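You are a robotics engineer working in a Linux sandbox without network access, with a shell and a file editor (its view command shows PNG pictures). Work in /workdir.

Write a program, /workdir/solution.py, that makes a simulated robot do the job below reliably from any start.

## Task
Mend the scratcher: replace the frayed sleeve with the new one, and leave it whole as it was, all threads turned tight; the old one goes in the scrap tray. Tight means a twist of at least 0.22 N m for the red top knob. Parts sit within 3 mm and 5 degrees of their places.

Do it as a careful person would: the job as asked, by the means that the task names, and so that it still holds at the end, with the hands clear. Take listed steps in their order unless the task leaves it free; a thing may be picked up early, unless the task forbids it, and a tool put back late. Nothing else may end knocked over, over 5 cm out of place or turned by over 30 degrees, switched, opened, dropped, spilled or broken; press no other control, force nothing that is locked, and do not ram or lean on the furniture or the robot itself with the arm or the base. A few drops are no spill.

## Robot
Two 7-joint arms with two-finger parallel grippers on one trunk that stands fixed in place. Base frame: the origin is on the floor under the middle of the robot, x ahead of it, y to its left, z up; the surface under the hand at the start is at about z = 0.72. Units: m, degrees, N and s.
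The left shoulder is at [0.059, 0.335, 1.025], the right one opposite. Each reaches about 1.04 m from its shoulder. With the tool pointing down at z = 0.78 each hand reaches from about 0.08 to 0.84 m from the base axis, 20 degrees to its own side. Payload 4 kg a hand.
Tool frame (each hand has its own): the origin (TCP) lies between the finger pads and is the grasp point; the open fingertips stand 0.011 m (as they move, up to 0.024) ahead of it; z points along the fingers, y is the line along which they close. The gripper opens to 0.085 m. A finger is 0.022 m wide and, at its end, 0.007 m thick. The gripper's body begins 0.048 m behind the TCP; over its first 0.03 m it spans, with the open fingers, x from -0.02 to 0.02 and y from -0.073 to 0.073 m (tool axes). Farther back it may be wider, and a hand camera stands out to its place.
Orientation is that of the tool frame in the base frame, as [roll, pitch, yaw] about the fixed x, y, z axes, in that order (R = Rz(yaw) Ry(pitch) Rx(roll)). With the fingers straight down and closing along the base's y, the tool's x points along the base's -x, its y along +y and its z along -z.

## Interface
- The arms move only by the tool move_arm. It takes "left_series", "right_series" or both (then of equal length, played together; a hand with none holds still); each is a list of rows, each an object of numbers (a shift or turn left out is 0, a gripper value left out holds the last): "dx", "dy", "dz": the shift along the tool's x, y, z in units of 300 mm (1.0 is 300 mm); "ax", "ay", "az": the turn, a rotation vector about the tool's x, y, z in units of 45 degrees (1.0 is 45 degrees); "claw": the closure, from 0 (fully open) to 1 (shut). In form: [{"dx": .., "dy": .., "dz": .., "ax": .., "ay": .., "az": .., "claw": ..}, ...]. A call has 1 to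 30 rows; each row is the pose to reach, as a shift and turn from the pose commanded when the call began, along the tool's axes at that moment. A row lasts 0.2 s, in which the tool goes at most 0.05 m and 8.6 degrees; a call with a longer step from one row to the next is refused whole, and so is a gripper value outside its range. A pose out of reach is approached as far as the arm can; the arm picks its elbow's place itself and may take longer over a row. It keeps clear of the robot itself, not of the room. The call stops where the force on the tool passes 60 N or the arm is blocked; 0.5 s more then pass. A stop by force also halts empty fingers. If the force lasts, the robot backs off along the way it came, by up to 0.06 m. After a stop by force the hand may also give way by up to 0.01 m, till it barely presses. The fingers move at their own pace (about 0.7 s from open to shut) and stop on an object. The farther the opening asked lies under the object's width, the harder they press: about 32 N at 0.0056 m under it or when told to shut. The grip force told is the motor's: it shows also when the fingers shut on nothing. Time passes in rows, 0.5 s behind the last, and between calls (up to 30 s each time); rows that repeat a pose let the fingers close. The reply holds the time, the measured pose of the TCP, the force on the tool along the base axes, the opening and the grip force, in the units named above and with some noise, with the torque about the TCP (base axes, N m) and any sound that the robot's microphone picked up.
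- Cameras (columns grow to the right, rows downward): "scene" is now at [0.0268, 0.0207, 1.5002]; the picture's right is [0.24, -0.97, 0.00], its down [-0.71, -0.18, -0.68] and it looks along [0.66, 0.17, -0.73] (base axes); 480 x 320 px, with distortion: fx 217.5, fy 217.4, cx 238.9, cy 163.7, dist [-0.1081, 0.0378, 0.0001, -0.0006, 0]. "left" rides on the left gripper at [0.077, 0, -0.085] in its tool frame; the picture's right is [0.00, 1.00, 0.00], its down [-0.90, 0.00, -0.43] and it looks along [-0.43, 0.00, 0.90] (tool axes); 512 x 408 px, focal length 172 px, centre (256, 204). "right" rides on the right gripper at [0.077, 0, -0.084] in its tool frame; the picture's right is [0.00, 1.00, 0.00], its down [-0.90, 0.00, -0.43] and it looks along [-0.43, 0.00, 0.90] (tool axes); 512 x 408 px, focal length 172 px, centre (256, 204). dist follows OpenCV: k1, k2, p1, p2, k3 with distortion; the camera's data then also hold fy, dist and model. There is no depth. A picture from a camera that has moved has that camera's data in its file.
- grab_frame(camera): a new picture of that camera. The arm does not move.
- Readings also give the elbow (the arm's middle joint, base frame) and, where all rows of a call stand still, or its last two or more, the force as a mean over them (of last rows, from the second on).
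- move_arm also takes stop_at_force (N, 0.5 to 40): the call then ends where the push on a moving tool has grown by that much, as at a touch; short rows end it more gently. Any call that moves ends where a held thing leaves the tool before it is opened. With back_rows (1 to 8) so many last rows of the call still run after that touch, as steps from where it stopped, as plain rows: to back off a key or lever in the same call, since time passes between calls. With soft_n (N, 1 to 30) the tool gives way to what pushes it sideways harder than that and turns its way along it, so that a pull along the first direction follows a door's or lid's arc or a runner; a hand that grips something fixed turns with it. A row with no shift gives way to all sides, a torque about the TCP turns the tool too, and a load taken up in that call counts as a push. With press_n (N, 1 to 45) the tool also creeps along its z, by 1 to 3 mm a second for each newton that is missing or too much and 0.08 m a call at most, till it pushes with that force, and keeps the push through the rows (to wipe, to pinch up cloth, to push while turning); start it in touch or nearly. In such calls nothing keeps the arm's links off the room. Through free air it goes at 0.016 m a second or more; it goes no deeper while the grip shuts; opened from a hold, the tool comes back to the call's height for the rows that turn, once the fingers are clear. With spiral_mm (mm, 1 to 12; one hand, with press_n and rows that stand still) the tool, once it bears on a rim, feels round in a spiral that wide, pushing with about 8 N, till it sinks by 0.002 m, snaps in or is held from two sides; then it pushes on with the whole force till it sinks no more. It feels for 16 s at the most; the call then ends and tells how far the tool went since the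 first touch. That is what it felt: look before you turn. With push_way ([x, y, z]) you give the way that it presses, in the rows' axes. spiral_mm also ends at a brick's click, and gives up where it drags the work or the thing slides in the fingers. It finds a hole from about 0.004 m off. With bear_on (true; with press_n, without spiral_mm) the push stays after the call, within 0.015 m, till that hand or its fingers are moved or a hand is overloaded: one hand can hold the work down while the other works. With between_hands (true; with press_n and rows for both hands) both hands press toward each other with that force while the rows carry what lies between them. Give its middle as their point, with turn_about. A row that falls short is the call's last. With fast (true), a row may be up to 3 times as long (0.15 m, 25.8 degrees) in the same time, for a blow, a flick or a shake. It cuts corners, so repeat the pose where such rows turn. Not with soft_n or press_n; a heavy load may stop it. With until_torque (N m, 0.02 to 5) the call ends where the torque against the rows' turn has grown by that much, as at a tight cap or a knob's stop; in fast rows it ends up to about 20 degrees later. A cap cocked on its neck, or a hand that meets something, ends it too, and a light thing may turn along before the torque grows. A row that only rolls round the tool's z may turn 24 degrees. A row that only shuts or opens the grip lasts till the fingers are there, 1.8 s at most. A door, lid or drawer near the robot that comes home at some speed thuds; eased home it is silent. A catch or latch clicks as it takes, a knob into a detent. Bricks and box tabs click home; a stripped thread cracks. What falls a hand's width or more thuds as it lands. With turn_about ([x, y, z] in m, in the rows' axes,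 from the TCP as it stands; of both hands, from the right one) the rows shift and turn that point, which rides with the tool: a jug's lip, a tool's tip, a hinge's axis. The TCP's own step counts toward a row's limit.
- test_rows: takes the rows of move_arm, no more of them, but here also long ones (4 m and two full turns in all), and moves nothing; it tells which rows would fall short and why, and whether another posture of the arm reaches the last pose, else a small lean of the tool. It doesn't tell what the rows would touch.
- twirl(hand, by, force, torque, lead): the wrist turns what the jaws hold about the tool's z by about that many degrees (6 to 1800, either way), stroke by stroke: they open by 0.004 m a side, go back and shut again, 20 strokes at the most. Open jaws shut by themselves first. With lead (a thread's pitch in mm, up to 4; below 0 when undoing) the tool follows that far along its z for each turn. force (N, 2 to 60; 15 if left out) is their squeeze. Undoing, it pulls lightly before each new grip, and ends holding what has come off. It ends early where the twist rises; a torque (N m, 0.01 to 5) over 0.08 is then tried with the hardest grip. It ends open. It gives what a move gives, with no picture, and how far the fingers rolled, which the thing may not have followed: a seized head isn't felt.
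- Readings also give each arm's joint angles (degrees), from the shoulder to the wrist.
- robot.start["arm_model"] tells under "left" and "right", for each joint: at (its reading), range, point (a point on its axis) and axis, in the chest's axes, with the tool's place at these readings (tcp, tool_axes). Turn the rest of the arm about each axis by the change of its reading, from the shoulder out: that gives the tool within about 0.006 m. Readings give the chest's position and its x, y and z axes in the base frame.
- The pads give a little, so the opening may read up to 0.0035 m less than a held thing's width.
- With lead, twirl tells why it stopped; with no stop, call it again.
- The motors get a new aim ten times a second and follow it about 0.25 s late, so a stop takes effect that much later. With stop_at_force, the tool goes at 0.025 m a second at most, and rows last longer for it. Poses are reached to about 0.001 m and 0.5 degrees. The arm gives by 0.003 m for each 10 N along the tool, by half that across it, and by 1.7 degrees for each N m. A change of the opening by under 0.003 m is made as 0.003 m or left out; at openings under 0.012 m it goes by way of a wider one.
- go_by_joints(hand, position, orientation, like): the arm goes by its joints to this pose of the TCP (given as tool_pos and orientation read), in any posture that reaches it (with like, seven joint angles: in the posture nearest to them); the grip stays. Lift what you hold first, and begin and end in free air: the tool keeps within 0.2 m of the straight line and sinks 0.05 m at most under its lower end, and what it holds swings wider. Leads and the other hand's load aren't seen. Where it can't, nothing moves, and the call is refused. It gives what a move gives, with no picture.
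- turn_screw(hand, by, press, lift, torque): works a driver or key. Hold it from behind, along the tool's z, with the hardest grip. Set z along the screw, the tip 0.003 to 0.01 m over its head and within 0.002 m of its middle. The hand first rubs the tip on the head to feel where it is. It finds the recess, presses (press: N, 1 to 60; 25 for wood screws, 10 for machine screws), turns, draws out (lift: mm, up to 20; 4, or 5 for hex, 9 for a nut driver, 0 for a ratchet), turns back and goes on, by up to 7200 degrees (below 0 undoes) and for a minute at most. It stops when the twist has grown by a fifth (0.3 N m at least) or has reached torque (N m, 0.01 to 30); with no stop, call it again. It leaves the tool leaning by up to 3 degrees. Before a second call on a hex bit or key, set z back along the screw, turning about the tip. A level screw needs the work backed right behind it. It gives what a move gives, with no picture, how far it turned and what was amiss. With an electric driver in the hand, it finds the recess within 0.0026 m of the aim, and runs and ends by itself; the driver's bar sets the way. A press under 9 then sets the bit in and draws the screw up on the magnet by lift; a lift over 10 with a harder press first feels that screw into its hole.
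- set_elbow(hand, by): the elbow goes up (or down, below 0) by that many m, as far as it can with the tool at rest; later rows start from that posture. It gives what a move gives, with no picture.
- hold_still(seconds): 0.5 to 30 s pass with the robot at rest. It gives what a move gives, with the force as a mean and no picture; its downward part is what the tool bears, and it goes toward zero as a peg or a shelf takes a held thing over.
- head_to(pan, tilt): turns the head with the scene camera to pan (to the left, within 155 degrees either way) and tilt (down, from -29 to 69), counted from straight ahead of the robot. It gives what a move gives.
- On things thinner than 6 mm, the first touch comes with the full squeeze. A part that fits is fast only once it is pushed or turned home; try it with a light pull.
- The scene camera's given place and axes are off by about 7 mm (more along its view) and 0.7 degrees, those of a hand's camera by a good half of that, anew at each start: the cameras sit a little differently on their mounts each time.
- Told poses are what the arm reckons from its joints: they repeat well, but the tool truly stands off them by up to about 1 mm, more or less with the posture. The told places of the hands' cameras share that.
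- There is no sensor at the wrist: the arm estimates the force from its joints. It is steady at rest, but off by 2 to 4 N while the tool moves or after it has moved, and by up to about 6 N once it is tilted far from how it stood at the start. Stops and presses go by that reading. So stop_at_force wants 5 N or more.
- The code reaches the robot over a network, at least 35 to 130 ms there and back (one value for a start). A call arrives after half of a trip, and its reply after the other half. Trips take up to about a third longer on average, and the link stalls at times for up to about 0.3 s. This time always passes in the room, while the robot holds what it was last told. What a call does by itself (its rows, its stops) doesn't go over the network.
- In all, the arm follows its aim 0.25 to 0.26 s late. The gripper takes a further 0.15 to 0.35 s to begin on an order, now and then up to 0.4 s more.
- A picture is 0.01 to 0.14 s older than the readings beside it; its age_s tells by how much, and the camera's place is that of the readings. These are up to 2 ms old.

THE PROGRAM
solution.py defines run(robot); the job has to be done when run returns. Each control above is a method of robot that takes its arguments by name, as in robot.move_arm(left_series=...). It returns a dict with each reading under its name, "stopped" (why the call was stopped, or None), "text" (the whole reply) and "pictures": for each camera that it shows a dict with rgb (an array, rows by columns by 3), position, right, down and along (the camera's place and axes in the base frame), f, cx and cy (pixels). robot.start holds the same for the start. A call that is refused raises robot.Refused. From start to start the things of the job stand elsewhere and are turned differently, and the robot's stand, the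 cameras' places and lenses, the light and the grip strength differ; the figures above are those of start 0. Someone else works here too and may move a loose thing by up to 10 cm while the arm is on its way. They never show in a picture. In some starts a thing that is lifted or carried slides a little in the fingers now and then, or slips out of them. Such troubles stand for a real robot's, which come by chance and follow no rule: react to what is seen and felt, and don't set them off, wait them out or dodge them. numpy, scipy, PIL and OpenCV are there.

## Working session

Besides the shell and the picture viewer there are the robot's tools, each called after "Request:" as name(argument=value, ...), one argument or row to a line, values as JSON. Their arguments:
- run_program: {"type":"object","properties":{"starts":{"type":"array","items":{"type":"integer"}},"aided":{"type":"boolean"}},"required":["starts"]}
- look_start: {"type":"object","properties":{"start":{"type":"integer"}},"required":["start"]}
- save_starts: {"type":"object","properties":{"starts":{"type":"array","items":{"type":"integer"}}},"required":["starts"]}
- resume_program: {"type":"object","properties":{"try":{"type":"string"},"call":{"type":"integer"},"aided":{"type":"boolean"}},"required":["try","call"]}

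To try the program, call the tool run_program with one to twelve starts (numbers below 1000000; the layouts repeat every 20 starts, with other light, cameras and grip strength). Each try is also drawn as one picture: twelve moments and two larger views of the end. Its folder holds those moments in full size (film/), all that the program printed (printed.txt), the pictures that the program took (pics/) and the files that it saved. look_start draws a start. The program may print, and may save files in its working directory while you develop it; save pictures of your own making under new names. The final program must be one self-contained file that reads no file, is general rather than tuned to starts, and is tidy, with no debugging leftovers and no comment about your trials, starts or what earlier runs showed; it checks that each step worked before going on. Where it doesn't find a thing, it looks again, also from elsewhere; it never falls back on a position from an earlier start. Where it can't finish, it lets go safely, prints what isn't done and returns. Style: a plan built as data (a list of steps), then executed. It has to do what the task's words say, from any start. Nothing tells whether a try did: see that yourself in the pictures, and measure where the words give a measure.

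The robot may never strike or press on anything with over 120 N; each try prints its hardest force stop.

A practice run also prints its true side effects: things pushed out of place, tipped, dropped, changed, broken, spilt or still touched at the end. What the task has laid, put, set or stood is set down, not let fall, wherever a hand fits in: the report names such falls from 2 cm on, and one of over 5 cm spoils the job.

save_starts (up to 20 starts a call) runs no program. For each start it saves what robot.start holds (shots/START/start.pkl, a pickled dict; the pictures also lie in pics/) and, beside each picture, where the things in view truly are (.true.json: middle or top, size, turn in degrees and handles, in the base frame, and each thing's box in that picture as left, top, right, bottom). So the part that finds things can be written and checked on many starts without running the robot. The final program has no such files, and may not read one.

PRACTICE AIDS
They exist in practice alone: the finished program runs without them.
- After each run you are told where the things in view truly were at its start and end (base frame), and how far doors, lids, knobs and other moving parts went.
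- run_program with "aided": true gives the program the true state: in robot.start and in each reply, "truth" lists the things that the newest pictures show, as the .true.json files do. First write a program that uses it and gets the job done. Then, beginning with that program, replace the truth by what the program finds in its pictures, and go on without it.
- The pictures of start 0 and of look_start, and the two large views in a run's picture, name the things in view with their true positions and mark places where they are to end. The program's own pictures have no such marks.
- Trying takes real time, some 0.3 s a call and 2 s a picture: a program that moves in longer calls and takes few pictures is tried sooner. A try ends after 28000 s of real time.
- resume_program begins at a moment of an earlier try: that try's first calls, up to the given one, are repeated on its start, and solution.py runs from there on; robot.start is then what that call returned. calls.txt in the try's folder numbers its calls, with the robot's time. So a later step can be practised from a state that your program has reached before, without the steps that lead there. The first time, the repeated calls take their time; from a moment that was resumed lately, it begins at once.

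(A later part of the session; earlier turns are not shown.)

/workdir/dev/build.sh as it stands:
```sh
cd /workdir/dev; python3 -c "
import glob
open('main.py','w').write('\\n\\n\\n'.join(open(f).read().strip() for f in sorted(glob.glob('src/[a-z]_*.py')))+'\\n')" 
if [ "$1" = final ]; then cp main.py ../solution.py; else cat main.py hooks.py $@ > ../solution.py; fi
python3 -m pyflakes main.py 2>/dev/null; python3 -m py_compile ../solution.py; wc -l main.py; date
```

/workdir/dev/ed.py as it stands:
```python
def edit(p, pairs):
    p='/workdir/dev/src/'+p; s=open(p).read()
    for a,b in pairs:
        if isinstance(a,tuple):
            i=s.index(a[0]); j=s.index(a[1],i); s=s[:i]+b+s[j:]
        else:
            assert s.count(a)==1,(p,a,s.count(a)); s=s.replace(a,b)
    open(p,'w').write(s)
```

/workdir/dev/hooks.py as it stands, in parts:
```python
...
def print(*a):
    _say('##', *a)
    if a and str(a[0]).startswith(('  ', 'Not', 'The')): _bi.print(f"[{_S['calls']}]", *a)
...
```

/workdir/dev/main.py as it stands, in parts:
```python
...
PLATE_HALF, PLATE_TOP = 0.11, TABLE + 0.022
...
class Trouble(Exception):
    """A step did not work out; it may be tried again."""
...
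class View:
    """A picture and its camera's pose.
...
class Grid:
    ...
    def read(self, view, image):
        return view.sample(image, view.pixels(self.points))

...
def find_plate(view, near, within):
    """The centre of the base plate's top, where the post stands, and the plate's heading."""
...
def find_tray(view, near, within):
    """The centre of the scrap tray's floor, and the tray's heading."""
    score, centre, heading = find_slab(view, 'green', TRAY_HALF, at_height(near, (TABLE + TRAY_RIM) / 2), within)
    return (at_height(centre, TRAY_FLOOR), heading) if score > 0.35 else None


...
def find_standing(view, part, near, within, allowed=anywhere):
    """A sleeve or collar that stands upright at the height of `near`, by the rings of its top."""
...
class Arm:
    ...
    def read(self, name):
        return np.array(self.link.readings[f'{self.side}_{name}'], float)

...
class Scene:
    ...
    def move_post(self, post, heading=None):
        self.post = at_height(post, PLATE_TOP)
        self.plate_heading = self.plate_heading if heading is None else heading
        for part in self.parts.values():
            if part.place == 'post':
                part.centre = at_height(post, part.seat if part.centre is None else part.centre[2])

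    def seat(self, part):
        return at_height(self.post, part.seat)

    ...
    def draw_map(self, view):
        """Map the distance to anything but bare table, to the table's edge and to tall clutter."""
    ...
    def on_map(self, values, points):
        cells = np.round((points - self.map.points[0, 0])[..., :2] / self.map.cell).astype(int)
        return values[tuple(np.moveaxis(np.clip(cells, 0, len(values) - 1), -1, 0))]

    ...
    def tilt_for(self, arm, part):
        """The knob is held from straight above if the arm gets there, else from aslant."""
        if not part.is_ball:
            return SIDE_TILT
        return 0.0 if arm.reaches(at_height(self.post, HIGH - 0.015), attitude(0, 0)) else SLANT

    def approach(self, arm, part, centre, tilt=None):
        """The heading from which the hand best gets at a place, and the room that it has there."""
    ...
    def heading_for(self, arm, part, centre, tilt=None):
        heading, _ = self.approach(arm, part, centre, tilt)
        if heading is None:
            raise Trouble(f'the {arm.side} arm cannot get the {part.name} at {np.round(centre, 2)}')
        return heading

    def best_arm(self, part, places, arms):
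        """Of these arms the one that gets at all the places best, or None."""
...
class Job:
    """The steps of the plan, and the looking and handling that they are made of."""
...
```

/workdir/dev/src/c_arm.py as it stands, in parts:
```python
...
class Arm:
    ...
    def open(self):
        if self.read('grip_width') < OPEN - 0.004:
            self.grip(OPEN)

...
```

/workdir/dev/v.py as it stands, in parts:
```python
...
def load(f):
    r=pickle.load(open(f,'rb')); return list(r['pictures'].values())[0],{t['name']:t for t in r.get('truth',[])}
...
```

View /workdir/runs/050_start408/film.png

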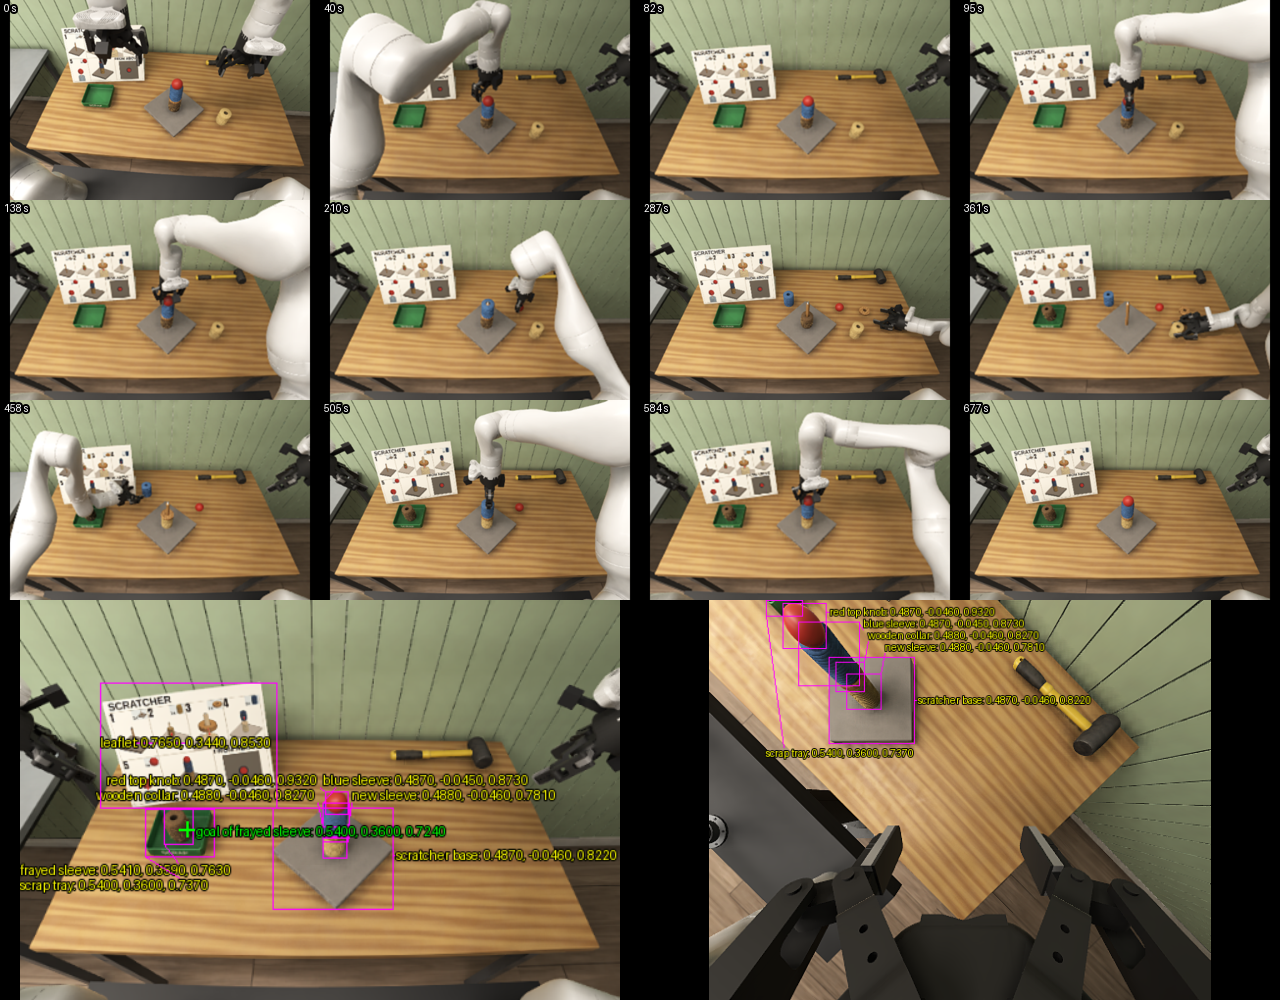

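```bash
cd /workdir; sed -n 205,262p runs/050_start408/calls.txt | tr '\n' ';'; echo; ls runs/050_start408/pics | grep png | sed -n '/^21[0-9]/,/^26[2-9]/p' | tr '\n' ' '; python3 - <<'EOF'
from PIL import Image, ImageDraw
import glob, json
import numpy as np
R='runs/050_start408/pics/'
ims=[]
for n in (51,203,215,229,241,261):
    im=Image.open(f'{R}{n:03d}_scene.png').convert('RGB').crop((40,50,280,230)).resize((480,360),Image.LANCZOS)
    ImageDraw.Draw(im).text((5,5),str(n),fill=(255,0,0)); ims.append(im)
W=Image.new('RGB',(1440,720))
for i,im in enumerate(ims): W.paste(im,((i%3)*480,(i//3)*360))
W.save('pics/leaf408.png')
for f in sorted(glob.glob(R+'2[2-5]*_left.json')):
    d=json.load(open(f)); print(f[-13:], np.round(d['position'],3), np.round(d['along'],2))
EOF
```

```text
205 432.9 s grab_frame;206 434.3 s move_arm;207 434.4 s grab_frame;208 434.5 s grab_frame;209 437.2 s move_arm;210 437.3 s grab_frame;211 442.7 s move_arm;212 442.8 s grab_frame;213 446.4 s move_arm;214 446.5 s grab_frame;215 449.2 s move_arm;216 449.3 s grab_frame;217 454.8 s move_arm;218 454.9 s grab_frame;219 458.5 s move_arm;220 458.6 s grab_frame;221 462.0 s move_arm;222 462.1 s grab_frame;223 464.0 s move_arm;224 468.6 s move_arm;225 468.6 s grab_frame;226 470.6 s move_arm;227 470.7 s grab_frame;228 476.0 s move_arm;229 476.1 s grab_frame;230 478.8 s move_arm;231 480.2 s move_arm;232 482.0 s move_arm;233 482.1 s grab_frame;234 485.7 s move_arm;235 488.2 s move_arm;236 488.3 s grab_frame;237 492.1 s move_arm;238 492.2 s grab_frame;239 496.2 s move_arm;240 496.3 s grab_frame;241 500.1 s move_arm;242 500.1 s grab_frame;243 503.9 s move_arm;244 504.0 s grab_frame;245 504.8 s move_arm;246 504.9 s grab_frame;247 505.1 s grab_frame;248 507.7 s move_arm;249 507.8 s grab_frame;250 513.2 s move_arm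;251 513.3 s grab_frame;252 516.7 s move_arm;253 516.8 s grab_frame;254 519.1 s move_arm;255 519.2 s grab_frame;256 520.8 s move_arm;257 525.0 s move_arm;258 525.1 s grab_frame;259 525.9 s move_arm;260 526.0 s grab_frame;261 527.7 s move_arm;262 528.5 s move_arm;
210_right.png 212_right.png 214_right.png 215_scene.png 217_right.png 219_right.png 221_right.png 223_right.png 227_right.png 229_scene.png 231_right.png 235_right.png 238_left.png 240_left.png 241_scene.png 243_left.png 245_left.png 247_left.png 249_left.png 251_left.png 254_left.png 256_left.png 259_left.png 261_scene.png 263_left.png 238_left.json [0.485 0.098 1.08 ] [ 0.01 -0.64 -0.77]
240_left.json [0.485 0.003 1.055] [ 0.01 -0.64 -0.77]
243_left.json [0.539 0.19  1.079] [ 0.38 -0.52 -0.77]
245_left.json [0.558 0.162 0.963] [ 0.38 -0.52 -0.77]
247_left.json [0.573 0.142 0.894] [ 0.37 -0.51 -0.77]
249_left.json [0.592 0.194 1.079] [ 0.43 -0.47 -0.77]
251_left.json [0.617 0.165 0.963] [ 0.43 -0.47 -0.77]
254_left.json [0.631 0.149 0.894] [ 0.44 -0.46 -0.77]
256_left.json [0.677 0.098 0.878] [ 0.44 -0.46 -0.77]
259_left.json [0.486 0.002 1.095] [ 0.01 -0.64 -0.77]
```

View /workdir/pics/leaf408.png

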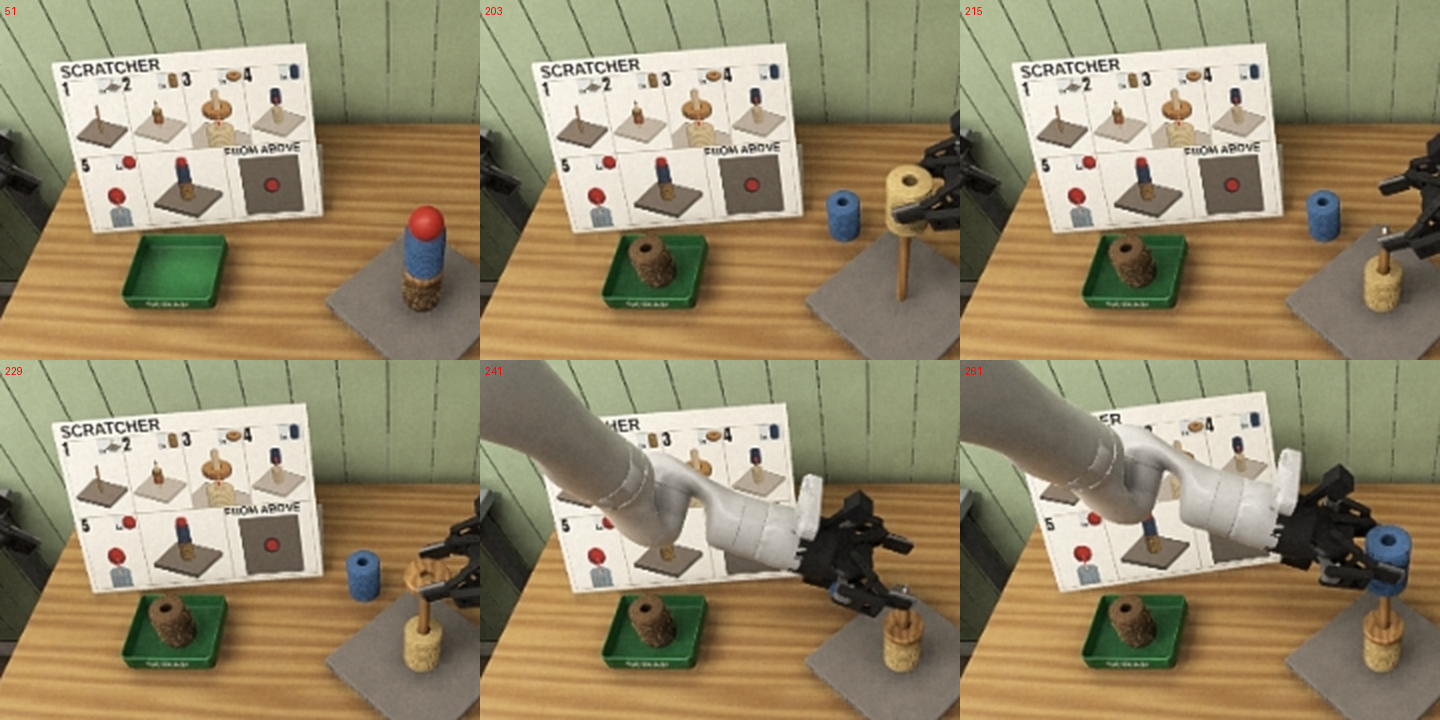

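```bash
cd /workdir; python3 - <<'EOF'
from PIL import Image, ImageDraw
import json, numpy as np
R='runs/050_start408/pics/'
W=Image.new('RGB',(512*3,408*3))
for i,n in enumerate((240,243,245,247,249,251,254,256,259)):
    im=Image.open(f'{R}{n:03d}_left.png').convert('RGB')
    ImageDraw.Draw(im).text((5,5),str(n),fill=(255,0,0)); W.paste(im,((i%3)*512,(i//3)*408))
W.save('pics/leaf408b.png')
EOF
cat runs/050_start408/pics/256_left.json | head -40; ls shots/8 shots/8/pics; cat shots/8/pics/*scene*.true.json 2>/dev/null | head -c 1500; cat shots/8/*scene*.true.json 2>/dev/null | head -c 2500
```

```text
{"position": [0.6773, 0.0975, 0.8783], "right": [-0.7315, -0.6818, -0.0051], "down": [-0.5246, 0.5676, -0.6345], "along": [0.4355, -0.4615, -0.7729], "f": 172.4, "cx": 256.0, "cy": 204.0, "age_s": 0.023}shots/8:
pics
start.pkl

shots/8/pics:
000_left.json
000_left.png
000_left.true.json
000_right.json
000_right.png
000_right.true.json
000_scene.json
000_scene.png
000_scene.true.json
{"time_s": 0.0, "things": [{"name": "scratcher base", "centre": [0.487, -0.046, 0.822], "size": [0.22, 0.22, 0.204], "yaw": -134.0, "tilt": 0, "foot_top_z": [0.72, 0.924], "box": [219, 147, 313, 226]}, {"name": "new sleeve", "centre": [0.44, -0.286, 0.759], "size": [0.056, 0.056, 0.078], "yaw": -7.0, "tilt": 0, "foot_top_z": [0.72, 0.798], "box": [331, 180, 357, 208]}, {"name": "wooden collar", "centre": [0.487, -0.046, 0.827], "size": [0.06, 0.06, 0.014], "yaw": -134.0, "tilt": 0, "foot_top_z": [0.82, 0.834], "box": [259, 161, 279, 174]}, {"name": "blue sleeve", "centre": [0.487, -0.046, 0.873], "size": [0.056, 0.056, 0.078], "yaw": -134.0, "tilt": 0, "foot_top_z": [0.834, 0.912], "box": [259, 142, 282, 171]}, {"name": "red top knob", "centre": [0.487, -0.046, 0.932], "size": [0.048, 0.048,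 0.039], "yaw": -134.0, "tilt": 0, "foot_top_z": [0.912, 0.951], "box": [263, 134, 281, 152]}, {"name": "frayed sleeve", "centre": [0.487, -0.046, 0.781], "size": [0.056, 0.056, 0.078], "yaw": -134.0, "tilt": 0, "foot_top_z": [0.742, 0.82], "box": [257, 167, 277, 186]}, {"name": "claw scrap", "top": [0.54, 0.36, 0.724], "size": [0.144, 0.124], "yaw": -90.0}]}
```

View /workdir/pics/leaf408b.png

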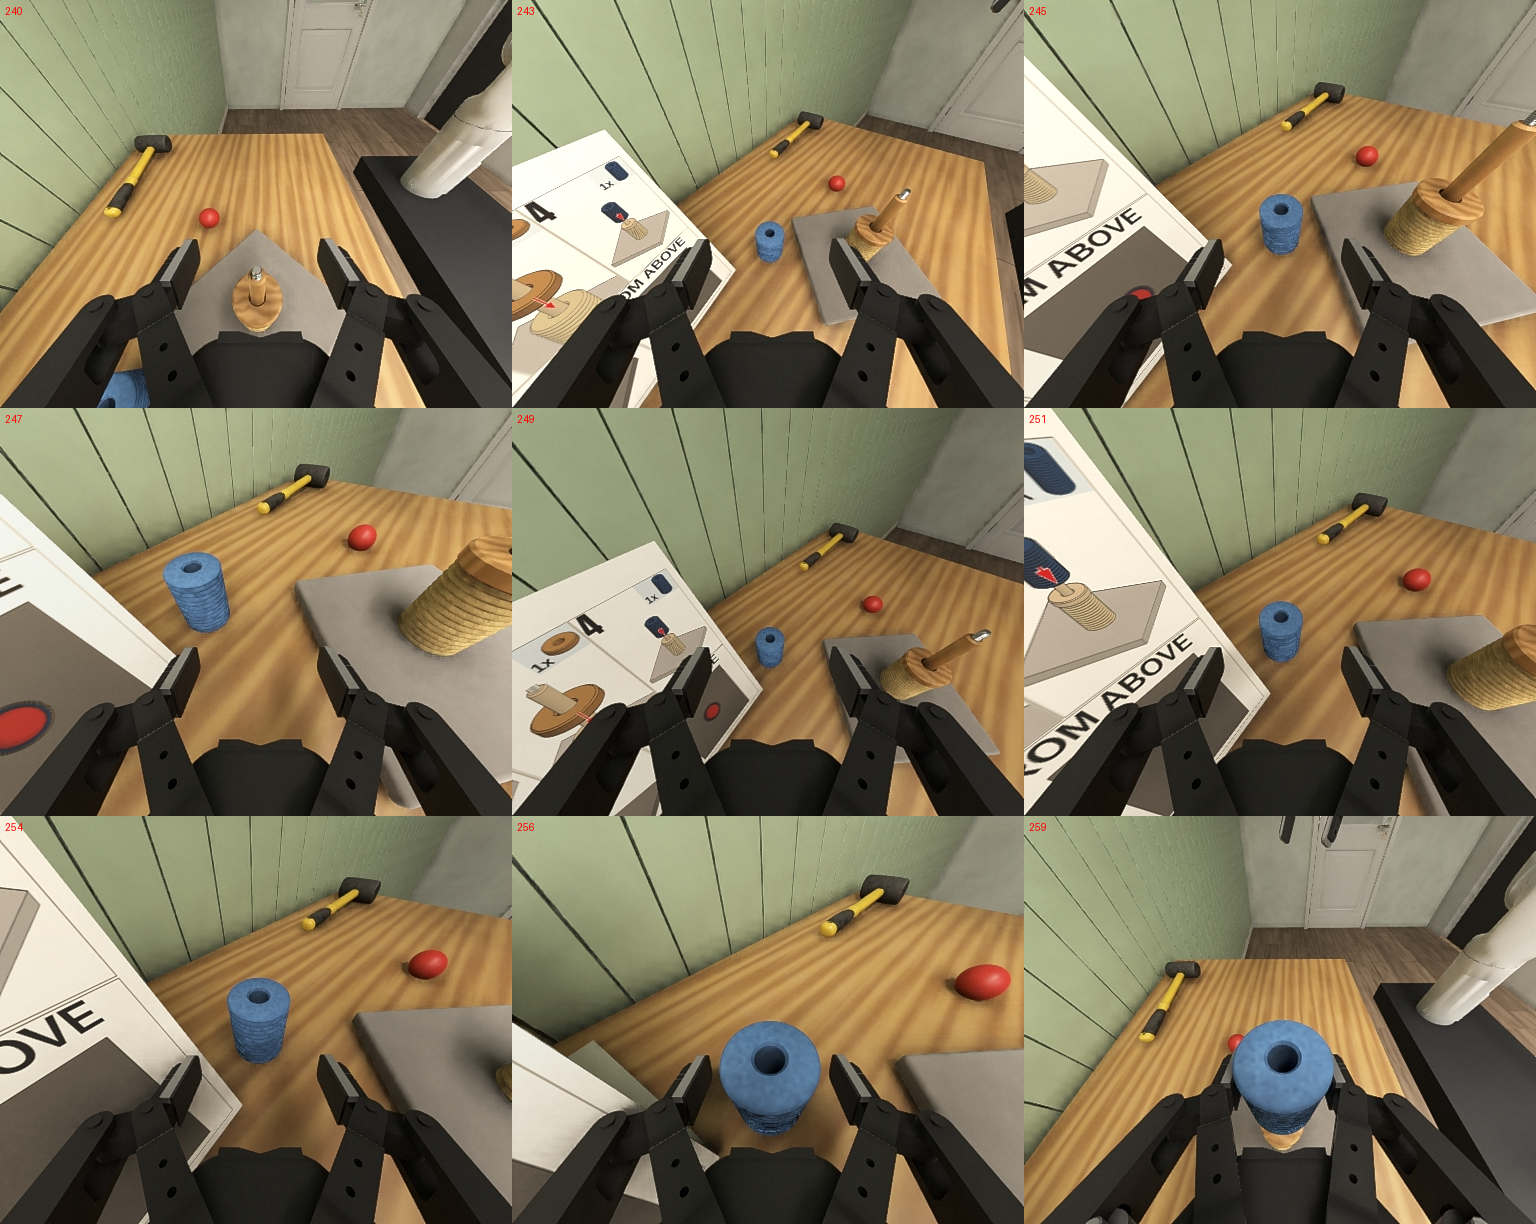

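```bash
cd /workdir; cat > dev/ev_room.py <<'EOF'
import json, sys, pickle, numpy as np
from PIL import Image
exec(open('dev/main.py').read())
R='runs/050_start408/pics/'
def pic(n):
    d=json.load(open(R+n+'.json')); d['rgb']=np.array(Image.open(R+n+'.png').convert('RGB')); return d
class Rob: start=pickle.load(open('shots/8/start.pkl','rb'))
job=Job(Rob); sc=job.scene
v=View(pic('051_scene')); true=np.array([0.487,-0.046,PLATE_TOP])
for _ in range(3):
    p=find_plate(v,true,0.06); v.eye-=p[0]-true
sc.move_post(*find_plate(v,true,0.06)); sc.tray,sc.tray_heading=find_tray(v,np.array([.55,.2]),.6); sc.draw_map(v)
P=sc.parts; P['new'].place='post'; P['new'].centre=sc.seat(P['new'])
P['frayed'].place='tray'; P['frayed'].centre=np.array([.541,.359,.763])
P['knob'].place='table'; P['knob'].centre=np.array([.6,-.22,.735])
b=P['blue']; b.place='table'
for n in ('245_left','256_left'):
    f=find_standing(View(pic(n)),b,np.array([.68,.07,.759]),.1); b.centre=f.centre
    print(n,np.round(f.centre,3), 'clutter',sc.on_map(sc.clutter,f.centre), {s:(sc.approach(a,b,b.centre),sc.approach(a,b,sc.seat(b))) for s,a in job.arms.items()})
    a=sc.best_arm(b,[b.centre,sc.seat(b)],list(job.arms.values())); print('  best',a and a.side)
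EOF
python3 dev/ev_room.py | sed 's/np.float64//g'; grep -n "def reach_round" -A26 dev/src/e_job.py | head -8; grep -n "reach_round\|heading_for" dev/src/*.py
```

```text
245_left [0.634 0.054 0.759] clutter 0.09390699 {'left': (((-54.08921348173287), (0.021409557885955093)), ((-89.52872961573553), (0.12849073413689172))), 'right': (((89.4231629073985), (0.026914256455307397)), ((87.54215257622705), (0.12849073413689172)))}
  best left
220:    def reach_round(self, arm, part):
221-        """Bring the open fingers round a standing part, looking at it again at each stage."""
222-        scene = self.scene
223-        arm.open()
224-        for _ in range(5):
225-            heading, tilt = scene.heading_for(arm, part, part.centre), scene.tilt_for(arm, part)
226-            for stage, slack in enumerate((0.02, 0.012, 0.012, 0.008)):
227-                end = grasp(part, part.centre, heading, tilt)
dev/src/d_scene.py:157:    def heading_for(self, arm, part, centre, tilt=None):
dev/src/e_job.py:51:            position, rotation = grasp(part, seat, scene.heading_for(arm, part, seat), scene.tilt_for(arm, part))
dev/src/e_job.py:220:    def reach_round(self, arm, part):
dev/src/e_job.py:225:            heading, tilt = scene.heading_for(arm, part, part.centre), scene.tilt_for(arm, part)
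dev/src/e_job.py:354:        self.reach_round(arm, part)
dev/src/e_job.py:357:        rotation = attitude(scene.heading_for(arm, part, seat), scene.tilt_for(arm, part))
dev/src/e_job.py:524:        self.reach_round(arm, knob)
dev/src/e_job.py:543:            self.reach_round(arm, part)
dev/src/e_job.py:566:            self.reach_round(arm, part)
dev/src/e_job.py:602:            self.reach_round(arm, knob)Traceback (most recent call last):
  File "/workdir/dev/ev_room.py", line 18, in <module>
    f=find_standing(View(pic(n)),b,np.array([.68,.07,.759]),.1); b.centre=f.centre
                                                                          ^^^^^^^^
AttributeError: 'NoneType' object has no attribute 'centre'
```

```bash
cd /workdir; sed -i "s/('245_left','256_left')/('245_left','251_left','254_left')/" dev/ev_room.py; python3 dev/ev_room.py | sed 's/np.float64//g'
```

```text
245_left [0.634 0.054 0.759] clutter 0.09390699 {'left': (((-54.08921348173287), (0.021409557885955093)), ((-89.52872961573553), (0.12849073413689172))), 'right': (((89.4231629073985), (0.026914256455307397)), ((87.54215257622705), (0.12849073413689172)))}
  best left
251_left [0.703 0.068 0.759] clutter 0.06 {'left': (((-47.693270665456915), (-0.006271133477615879)), ((-89.52872961573553), (0.12849073413689172))), 'right': (((69.12557002408248), (0.03581282386052017)), ((87.54215257622705), (0.12849073413689172)))}
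  best right
254_left [0.701 0.071 0.759] clutter 0.06 {'left': (((-47.73064775958906), (-0.006249672116836916)), ((-89.52872961573553), (0.12849073413689172))), 'right': (((69.42199108242383), (0.039834285876950225)), ((87.54215257622705), (0.12849073413689172)))}
  best right
```

```bash
cd /workdir; cat > /tmp/e4.py <<'EOF'
exec(open('dev/ed.py').read())
edit('e_job.py', [
("""            heading, tilt = scene.heading_for(arm, part, part.centre), scene.tilt_for(arm, part)
            for stage, slack""", """            (heading, room), tilt = scene.approach(arm, part, part.centre), scene.tilt_for(arm, part)
            if heading is None or (part.place == 'table' and room < 0):
                raise Trouble(f'the {arm.side} hand has no room to take the {part.name}')
            for stage, slack"""),
])
EOF
python3 /tmp/e4.py; python3 - <<'EOF'
import glob,json,os,numpy as np
R='runs/050_start410/pics/'
for f in sorted(glob.glob(R+'*_right.json')):
    n=int(os.path.basename(f)[:3])
    if 150<n<215:
        d=json.load(open(f)); print(n,np.round(d['position'],3),np.round(d['along'],2))
EOF
```

```text
182 [ 0.591 -0.01   1.078] [ 0.13  0.62 -0.77]
184 [0.607 0.084 1.053] [ 0.13  0.62 -0.77]
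187 [ 0.608 -0.273  1.08 ] [ 0.32  0.55 -0.77]
189 [ 0.625 -0.244  0.964] [ 0.32  0.55 -0.77]
195 [ 0.589 -0.013  1.079] [ 0.12  0.62 -0.77]
197 [0.609 0.084 1.054] [ 0.12  0.62 -0.77]
200 [ 0.607 -0.276  1.078] [ 0.32  0.55 -0.77]
202 [ 0.606 -0.357  1.079] [ 0.39  0.5  -0.77]
204 [ 0.628 -0.328  0.963] [ 0.39  0.5  -0.77]
206 [ 0.643 -0.308  0.894] [ 0.39  0.5  -0.77]
208 [ 0.687 -0.255  0.879] [ 0.39  0.5  -0.77]
212 [0.609 0.085 1.095] [ 0.13  0.62 -0.77]
```

```bash
cd /workdir; python3 - <<'EOF'
from PIL import Image, ImageDraw
R='runs/050_start410/pics/'
W=Image.new('RGB',(512*2,408*2))
for i,n in enumerate((187,189,200,202)):
    im=Image.open(f'{R}{n:03d}_right.png').convert('RGB')
    ImageDraw.Draw(im).text((5,5),str(n),fill=(255,0,0)); W.paste(im,((i%2)*512,(i//2)*408))
W.save('pics/stop410.png')
EOF
sed -n 184,196p runs/050_start410/calls.txt | tr '\n' ';'
```

```text
184 391.6 s move_arm;185 391.7 s grab_frame;186 394.2 s move_arm;187 395.6 s move_arm;188 398.0 s move_arm;189 398.1 s grab_frame;190 401.9 s move_arm;191 404.7 s move_arm;192 404.8 s grab_frame;193 406.1 s move_arm;194 406.2 s grab_frame;195 406.4 s grab_frame;196 409.4 s move_arm;
```

View /workdir/pics/stop410.png

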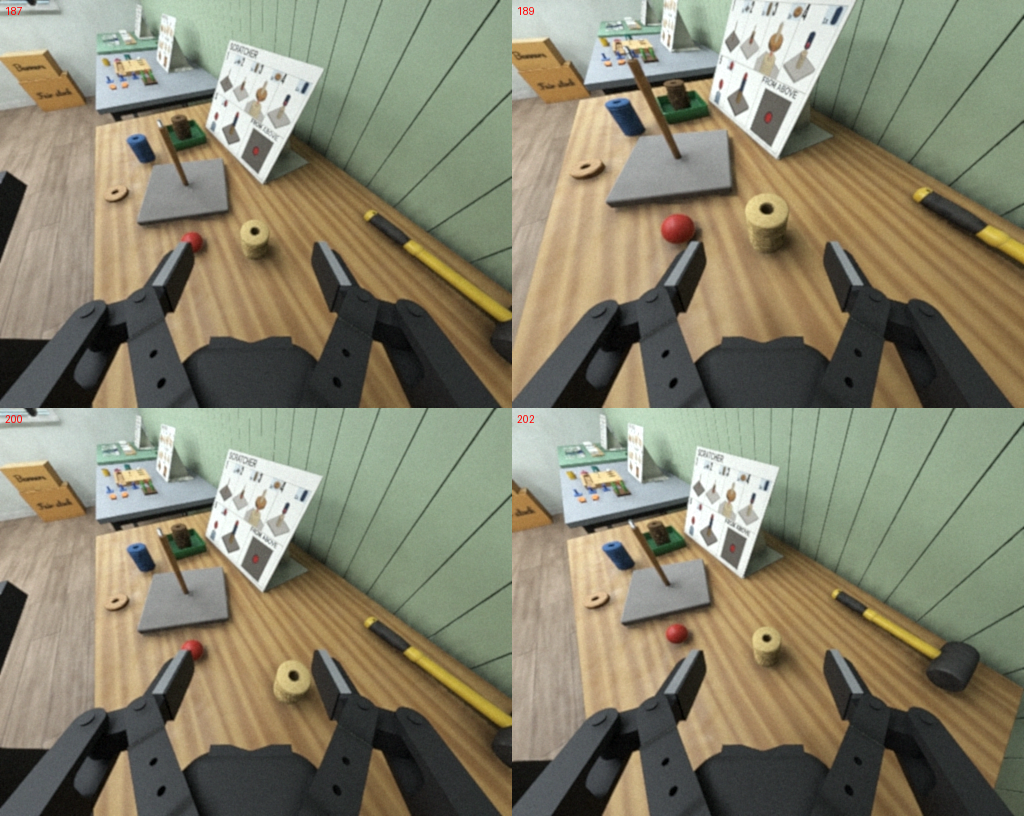

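```bash
cd /workdir; sh dev/build.sh final; awk 'length>120' solution.py | wc -l; cp solution.py dev/final_v3.py; md5sum solution.py
```

```text
1809 main.py
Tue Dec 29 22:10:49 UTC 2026
0
e202afe6e4b124804f161ebf9de5bf39  solution.py
```

Request:
run_program(
  starts=[408,412,413,414,415,416,417,418,419,420,421,428],
)

```text
start 408: the program ran to its end; ended at 661 s after 327 calls; force stops 0; side effects: none; picture: runs/051_start408/film.png
truly, at the start (base frame, m): scratcher base middle [0.487, -0.046, 0.822], turned -134.0 degrees; new sleeve middle [0.44, -0.286, 0.759], turned -7.0 degrees; wooden collar middle [0.487, -0.046, 0.827], turned -134.0 degrees; blue sleeve middle [0.487, -0.046, 0.873], turned -134.0 degrees; red top knob middle [0.487, -0.046, 0.932], turned -134.0 degrees; frayed sleeve middle [0.487, -0.046, 0.781], turned -134.0 degrees; claw scrap top [0.54, 0.36, 0.724], turned -90.0 degrees
truly, at the end (base frame, m): scratcher base middle [0.487, -0.046, 0.822], turned -134.0 degrees; new sleeve middle [0.488, -0.047, 0.781], turned -8.0 degrees; wooden collar middle [0.488, -0.046, 0.827], turned -136.0 degrees; blue sleeve middle [0.487, -0.045, 0.873], turned -168.0 degrees; red top knob middle [0.487, -0.046, 0.932], turned -137.0 degrees; frayed sleeve middle [0.542, 0.359, 0.763], turned -101.0 degrees; claw scrap top [0.54, 0.36, 0.724], turned -90.0 degrees; scrap tray middle [0.54, 0.36, 0.737], turned -90.0 degrees; leaflet middle [0.747, 0.346, 0.853], turned -84.0 degrees
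find the scratcher and the tray
calibrate the left camera
calibrate the right camera
map the table with the corrected head camera
find the new sleeve
unscrew the knob
take off the blue sleeve
take off the collar
put the frayed sleeve in the scrap tray
put on the new sleeve
put the collar back
put the blue sleeve back
screw the knob on tight
take the hands away
The scratcher is mended.

start 412: the program ran to its end; ended at 673 s after 332 calls; force stops 0; side effects: none; picture: runs/051_start412/film.png
truly, at the start (base frame, m): scratcher base middle [0.355, -0.129, 0.822], turned -88.0 degrees; new sleeve middle [0.457, -0.381, 0.759], turned 128.0 degrees; wooden collar middle [0.355, -0.129, 0.827], turned -88.0 degrees; blue sleeve middle [0.355, -0.129, 0.873], turned -88.0 degrees; red top knob middle [0.355, -0.129, 0.932], turned -88.0 degrees; frayed sleeve middle [0.355, -0.129, 0.781], turned -88.0 degrees; claw scrap top [0.49, 0.31, 0.724], turned -90.0 degrees
truly, at the end (base frame, m): scratcher base middle [0.355, -0.13, 0.822], turned -89.0 degrees; new sleeve middle [0.355, -0.13, 0.781], turned 177.0 degrees; wooden collar middle [0.354, -0.13, 0.827], turned -88.0 degrees; blue sleeve middle [0.355, -0.13, 0.873], turned -45.0 degrees; red top knob middle [0.355, -0.13, 0.932], turned -60.0 degrees; frayed sleeve middle [0.485, 0.309, 0.763], turned -56.0 degrees; claw scrap top [0.49, 0.31, 0.724], turned -90.0 degrees; scrap tray middle [0.49, 0.31, 0.737], turned -90.0 degrees; leaflet middle [0.719, 0.232, 0.853], turned -78.0 degrees
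find the scratcher and the tray
calibrate the left camera
calibrate the right camera
map the table with the corrected head camera
find the new sleeve
unscrew the knob
take off the blue sleeve
take off the collar
put the frayed sleeve in the scrap tray
put on the new sleeve
put the collar back
put the blue sleeve back
screw the knob on tight
take the hands away
The scratcher is mended.

start 413: the program ran to its end; ended at 669 s after 338 calls; force stops 0; side effects: none; picture: runs/051_start413/film.png
truly, at the start (base frame, m): scratcher base middle [0.419, -0.061, 0.822], turned -87.0 degrees; new sleeve middle [0.46, -0.343, 0.759], turned -13.0 degrees; wooden collar middle [0.419, -0.061, 0.827], turned -87.0 degrees; blue sleeve middle [0.419, -0.061, 0.873], turned -87.0 degrees; red top knob middle [0.419, -0.061, 0.932], turned -87.0 degrees; frayed sleeve middle [0.419, -0.061, 0.781], turned -87.0 degrees; claw scrap top [0.49, 0.36, 0.724], turned -90.0 degrees
truly, at the end (base frame, m): scratcher base middle [0.419, -0.061, 0.822], turned -87.0 degrees; new sleeve middle [0.419, -0.062, 0.781], turned 14.0 degrees; wooden collar middle [0.419, -0.061, 0.827], turned -89.0 degrees; blue sleeve middle [0.419, -0.062, 0.873], turned -88.0 degrees; red top knob middle [0.419, -0.061, 0.932], turned -71.0 degrees; frayed sleeve middle [0.49, 0.355, 0.763], turned -53.0 degrees; claw scrap top [0.49, 0.36, 0.724], turned -90.0 degrees; scrap tray middle [0.49, 0.36, 0.737], turned -90.0 degrees; leaflet middle [0.702, 0.294, 0.853], turned -83.0 degrees
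find the scratcher and the tray
calibrate the left camera
calibrate the right camera
map the table with the corrected head camera
find the new sleeve
unscrew the knob
take off the blue sleeve
take off the collar
put the frayed sleeve in the scrap tray
put on the new sleeve
put the collar back
put the blue sleeve back
screw the knob on tight
take the hands away
The scratcher is mended.

start 414: the program ran to its end; ended at 659 s after 331 calls; force stops 0; side effects: none; picture: runs/051_start414/film.png
truly, at the start (base frame, m): scratcher base middle [0.522, 0.073, 0.822], turned -101.0 degrees; new sleeve middle [0.631, -0.199, 0.759], turned -71.0 degrees; wooden collar middle [0.522, 0.073, 0.827], turned -101.0 degrees; blue sleeve middle [0.522, 0.073, 0.873], turned -101.0 degrees; red top knob middle [0.522, 0.073, 0.932], turned -101.0 degrees; frayed sleeve middle [0.522, 0.073, 0.781], turned -101.0 degrees; claw scrap top [0.59, 0.41, 0.724], turned -90.0 degrees
truly, at the end (base frame, m): scratcher base middle [0.521, 0.073, 0.822], turned -101.0 degrees; new sleeve middle [0.522, 0.073, 0.781], turned -54.0 degrees; wooden collar middle [0.522, 0.074, 0.827], turned -78.0 degrees; blue sleeve middle [0.521, 0.074, 0.873], turned -101.0 degrees; red top knob middle [0.521, 0.073, 0.932], turned -147.0 degrees; frayed sleeve middle [0.59, 0.404, 0.763], turned -59.0 degrees; claw scrap top [0.59, 0.41, 0.724], turned -90.0 degrees; scrap tray middle [0.59, 0.41, 0.737], turned -90.0 degrees
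find the scratcher and the tray
calibrate the left camera
calibrate the right camera
map the table with the corrected head camera
find the new sleeve
unscrew the knob
take off the blue sleeve
take off the collar
put the frayed sleeve in the scrap tray
put on the new sleeve
  the new sleeve slipped out of the right hand
put the collar back
put the blue sleeve back
screw the knob on tight
take the hands away
The scratcher is mended.

start 415: the program ran to its end; ended at 647 s after 318 calls; force stops 0; side effects: none; picture: runs/051_start415/film.png
truly, at the start (base frame, m): scratcher base middle [0.529, -0.207, 0.822], turned -120.0 degrees; new sleeve middle [0.647, -0.495, 0.759], turned 70.0 degrees; wooden collar middle [0.529, -0.207, 0.827], turned -120.0 degrees; blue sleeve middle [0.529, -0.207, 0.873], turned -120.0 degrees; red top knob middle [0.529, -0.207, 0.932], turned -120.0 degrees; frayed sleeve middle [0.529, -0.207, 0.781], turned -120.0 degrees; claw scrap top [0.64, 0.26, 0.724], turned -90.0 degrees
truly, at the end (base frame, m): scratcher base middle [0.529, -0.207, 0.822], turned -120.0 degrees; new sleeve middle [0.529, -0.207, 0.781], turned 114.0 degrees; wooden collar middle [0.529, -0.207, 0.827], turned -122.0 degrees; blue sleeve middle [0.529, -0.208, 0.873], turned -123.0 degrees; red top knob middle [0.529, -0.207, 0.932], turned -106.0 degrees; frayed sleeve middle [0.637, 0.26, 0.763], turned -87.0 degrees; claw scrap top [0.64, 0.26, 0.724], turned -90.0 degrees; scrap tray middle [0.64, 0.26, 0.737], turned -90.0 degrees
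find the scratcher and the tray
calibrate the left camera
calibrate the right camera
map the table with the corrected head camera
find the new sleeve
unscrew the knob
take off the blue sleeve
take off the collar
put the frayed sleeve in the scrap tray
put on the new sleeve
put the collar back
put the blue sleeve back
screw the knob on tight
take the hands away
The scratcher is mended.

start 416: the program ran to its end; ended at 665 s after 322 calls; force stops 0; side effects: none; picture: runs/051_start416/film.png
truly, at the start (base frame, m): scratcher base middle [0.471, -0.083, 0.822], turned -16.0 degrees; new sleeve middle [0.516, -0.539, 0.759], turned -23.0 degrees; wooden collar middle [0.471, -0.083, 0.827], turned -16.0 degrees; blue sleeve middle [0.471, -0.083, 0.873], turned -16.0 degrees; red top knob middle [0.471, -0.083, 0.932], turned -16.0 degrees; frayed sleeve middle [0.471, -0.083, 0.781], turned -16.0 degrees; claw scrap top [0.54, 0.26, 0.724], turned -90.0 degrees; scrap tray middle [0.54, 0.26, 0.737], turned -90.0 degrees; leaflet middle [0.775, 0.173, 0.853], turned -94.0 degrees
truly, at the end (base frame, m): scratcher base middle [0.472, -0.083, 0.822], turned -16.0 degrees; new sleeve middle [0.472, -0.084, 0.781], turned 37.0 degrees; wooden collar middle [0.471, -0.084, 0.827], turned -31.0 degrees; blue sleeve middle [0.472, -0.084, 0.873], turned -15.0 degrees; red top knob middle [0.472, -0.083, 0.932], turned -5.0 degrees; frayed sleeve middle [0.541, 0.254, 0.763], turned 7.0 degrees; claw scrap top [0.54, 0.26, 0.724], turned -90.0 degrees; scrap tray middle [0.54, 0.26, 0.737], turned -90.0 degrees
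find the scratcher and the tray
calibrate the left camera
calibrate the right camera
map the table with the corrected head camera
find the new sleeve
unscrew the knob
take off the blue sleeve
take off the collar
put the frayed sleeve in the scrap tray
put on the new sleeve
put the collar back
put the blue sleeve back
screw the knob on tight
take the hands away
The scratcher is mended.

start 417: the program ran to its end; ended at 634 s after 326 calls; force stops 0; side effects: none; picture: runs/051_start417/film.png
truly, at the start (base frame, m): scratcher base middle [0.467, -0.044, 0.822], turned -46.0 degrees; new sleeve middle [0.585, -0.305, 0.759], turned 83.0 degrees; wooden collar middle [0.467, -0.044, 0.827], turned -46.0 degrees; blue sleeve middle [0.467, -0.044, 0.873], turned -46.0 degrees; red top knob middle [0.467, -0.044, 0.932], turned -46.0 degrees; frayed sleeve middle [0.467, -0.044, 0.781], turned -46.0 degrees; claw scrap top [0.54, 0.36, 0.724], turned -90.0 degrees
truly, at the end (base frame, m): scratcher base middle [0.467, -0.044, 0.822], turned -46.0 degrees; new sleeve middle [0.467, -0.044, 0.781], turned 118.0 degrees; wooden collar middle [0.468, -0.045, 0.827], turned -45.0 degrees; blue sleeve middle [0.468, -0.043, 0.873], turned -42.0 degrees; red top knob middle [0.467, -0.044, 0.932], turned -54.0 degrees; frayed sleeve middle [0.541, 0.354, 0.763], turned -11.0 degrees; claw scrap top [0.54, 0.36, 0.724], turned -90.0 degrees; scrap tray middle [0.54, 0.36, 0.737], turned -90.0 degrees; leaflet middle [0.768, 0.344, 0.853], turned -80.0 degrees
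find the scratcher and the tray
calibrate the left camera
calibrate the right camera
map the table with the corrected head camera
find the new sleeve
unscrew the knob
take off the blue sleeve
take off the collar
put the frayed sleeve in the scrap tray
put on the new sleeve
put the collar back
put the blue sleeve back
screw the knob on tight
take the hands away
The scratcher is mended.

start 418: the program ran to its end; ended at 653 s after 331 calls; force stops 0; side effects: none; picture: runs/051_start418/film.png
truly, at the start (base frame, m): scratcher base middle [0.596, -0.11, 0.822], turned -27.0 degrees; new sleeve middle [0.709, -0.358, 0.759], turned 139.0 degrees; wooden collar middle [0.596, -0.11, 0.827], turned -27.0 degrees; blue sleeve middle [0.596, -0.11, 0.873], turned -27.0 degrees; red top knob middle [0.596, -0.11, 0.932], turned -27.0 degrees; frayed sleeve middle [0.596, -0.11, 0.781], turned -27.0 degrees; claw scrap top [0.64, 0.31, 0.724], turned -90.0 degrees
truly, at the end (base frame, m): scratcher base middle [0.596, -0.109, 0.822], turned -27.0 degrees; new sleeve middle [0.596, -0.109, 0.781], turned 164.0 degrees; wooden collar middle [0.596, -0.109, 0.827], turned -35.0 degrees; blue sleeve middle [0.596, -0.11, 0.873], turned -28.0 degrees; red top knob middle [0.596, -0.109, 0.932], turned -35.0 degrees; frayed sleeve middle [0.644, 0.305, 0.763], turned 4.0 degrees; claw scrap top [0.64, 0.31, 0.724], turned -90.0 degrees; scrap tray middle [0.64, 0.31, 0.737], turned -90.0 degrees
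find the scratcher and the tray
calibrate the left camera
calibrate the right camera
map the table with the corrected head camera
find the new sleeve
unscrew the knob
take off the blue sleeve
take off the collar
put the frayed sleeve in the scrap tray
put on the new sleeve
put the collar back
put the blue sleeve back
screw the knob on tight
take the hands away
The scratcher is mended.

start 419: the program ran to its end; ended at 778 s after 407 calls; force stops 0; side effects: none; picture: runs/051_start419/film.png
truly, at the start (base frame, m): scratcher base middle [0.682, -0.061, 0.822], turned -13.0 degrees; new sleeve middle [0.755, -0.272, 0.759], turned 109.0 degrees; wooden collar middle [0.682, -0.061, 0.827], turned -13.0 degrees; blue sleeve middle [0.682, -0.061, 0.873], turned -13.0 degrees; red top knob middle [0.682, -0.061, 0.932], turned -13.0 degrees; frayed sleeve middle [0.682, -0.061, 0.781], turned -13.0 degrees; claw scrap top [0.64, 0.36, 0.724], turned -90.0 degrees
truly, at the end (base frame, m): scratcher base middle [0.68, -0.06, 0.822], turned -12.0 degrees; new sleeve middle [0.68, -0.061, 0.781], turned 133.0 degrees; wooden collar middle [0.68, -0.06, 0.827], turned -11.0 degrees; blue sleeve middle [0.68, -0.061, 0.873], turned -9.0 degrees; red top knob middle [0.68, -0.06, 0.932], turned 51.0 degrees; frayed sleeve middle [0.644, 0.363, 0.763], turned 16.0 degrees; claw scrap top [0.64, 0.36, 0.724], turned -90.0 degrees; scrap tray middle [0.64, 0.36, 0.737], turned -90.0 degrees
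find the scratcher and the tray
calibrate the left camera
calibrate the right camera
map the table with the corrected head camera
find the new sleeve
unscrew the knob
take off the blue sleeve
take off the collar
put the frayed sleeve in the scrap tray
put on the new sleeve
put the collar back
put the blue sleeve back
screw the knob on tight
take the hands away
The scratcher is mended.

start 420: the program ran to its end; ended at 642 s after 323 calls; force stops 0; side effects: none; picture: runs/051_start420/film.png
truly, at the start (base frame, m): scratcher base middle [0.654, 0.107, 0.822], turned -96.0 degrees; new sleeve middle [0.711, -0.093, 0.759], turned 14.0 degrees; wooden collar middle [0.654, 0.107, 0.827], turned -96.0 degrees; blue sleeve middle [0.654, 0.107, 0.873], turned -96.0 degrees; red top knob middle [0.654, 0.107, 0.932], turned -96.0 degrees; frayed sleeve middle [0.654, 0.107, 0.781], turned -96.0 degrees; claw scrap top [0.64, 0.46, 0.724], turned -90.0 degrees
truly, at the end (base frame, m): scratcher base middle [0.655, 0.107, 0.822], turned -96.0 degrees; new sleeve middle [0.655, 0.106, 0.781], turned 28.0 degrees; wooden collar middle [0.655, 0.107, 0.827], turned -105.0 degrees; blue sleeve middle [0.655, 0.106, 0.873], turned -97.0 degrees; red top knob middle [0.655, 0.107, 0.932], turned 168.0 degrees; frayed sleeve middle [0.64, 0.46, 0.763], turned -65.0 degrees; claw scrap top [0.64, 0.46, 0.724], turned -90.0 degrees; scrap tray middle [0.64, 0.46, 0.737], turned -90.0 degrees
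find the scratcher and the tray
calibrate the left camera
calibrate the right camera
map the table with the corrected head camera
find the new sleeve
unscrew the knob
take off the blue sleeve
take off the collar
put the frayed sleeve in the scrap tray
put on the new sleeve
put the collar back
put the blue sleeve back
screw the knob on tight
take the hands away
The scratcher is mended.

start 421: the program ran to its end; ended at 633 s after 319 calls; force stops 0; side effects: none; picture: runs/051_start421/film.png
truly, at the start (base frame, m): scratcher base middle [0.586, -0.154, 0.822], turned -93.0 degrees; new sleeve middle [0.77, -0.335, 0.759], turned -7.0 degrees; wooden collar middle [0.586, -0.154, 0.827], turned -93.0 degrees; blue sleeve middle [0.586, -0.154, 0.873], turned -93.0 degrees; red top knob middle [0.586, -0.154, 0.932], turned -93.0 degrees; frayed sleeve middle [0.586, -0.154, 0.781], turned -93.0 degrees; claw scrap top [0.59, 0.31, 0.724], turned -90.0 degrees
truly, at the end (base frame, m): scratcher base middle [0.586, -0.154, 0.822], turned -93.0 degrees; new sleeve middle [0.586, -0.154, 0.781], turned 21.0 degrees; wooden collar middle [0.586, -0.155, 0.827], turned -98.0 degrees; blue sleeve middle [0.586, -0.154, 0.873], turned -97.0 degrees; red top knob middle [0.586, -0.154, 0.932], turned -90.0 degrees; frayed sleeve middle [0.597, 0.307, 0.763], turned -70.0 degrees; claw scrap top [0.59, 0.31, 0.724], turned -90.0 degrees; scrap tray middle [0.59, 0.31, 0.737], turned -90.0 degrees
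find the scratcher and the tray
calibrate the left camera
calibrate the right camera
map the table with the corrected head camera
find the new sleeve
unscrew the knob
take off the blue sleeve
take off the collar
put the frayed sleeve in the scrap tray
put on the new sleeve
put the collar back
put the blue sleeve back
screw the knob on tight
take the hands away
The scratcher is mended.

start 428: the program ran to its end; ended at 653 s after 326 calls; force stops 0; side effects: none; picture: runs/051_start428/film.png
truly, at the start (base frame, m): scratcher base middle [0.487, -0.046, 0.822], turned -134.0 degrees; new sleeve middle [0.44, -0.286, 0.759], turned -7.0 degrees; wooden collar middle [0.487, -0.046, 0.827], turned -134.0 degrees; blue sleeve middle [0.487, -0.046, 0.873], turned -134.0 degrees; red top knob middle [0.487, -0.046, 0.932], turned -134.0 degrees; frayed sleeve middle [0.487, -0.046, 0.781], turned -134.0 degrees; claw scrap top [0.54, 0.36, 0.724], turned -90.0 degrees
truly, at the end (base frame, m): scratcher base middle [0.487, -0.047, 0.822], turned -135.0 degrees; new sleeve middle [0.487, -0.048, 0.781], turned -8.0 degrees; wooden collar middle [0.487, -0.046, 0.827], turned -137.0 degrees; blue sleeve middle [0.487, -0.046, 0.873], turned -169.0 degrees; red top knob middle [0.487, -0.047, 0.932], turned -130.0 degrees; frayed sleeve middle [0.545, 0.359, 0.763], turned -99.0 degrees; claw scrap top [0.54, 0.36, 0.724], turned -90.0 degrees; scrap tray middle [0.54, 0.36, 0.737], turned -90.0 degrees; leaflet middle [0.747, 0.346, 0.853], turned -84.0 degrees
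find the scratcher and the tray
calibrate the left camera
calibrate the right camera
map the table with the corrected head camera
find the new sleeve
unscrew the knob
take off the blue sleeve
take off the collar
put the frayed sleeve in the scrap tray
put on the new sleeve
put the collar back
put the blue sleeve back
screw the knob on tight
take the hands away
The scratcher is mended.
```

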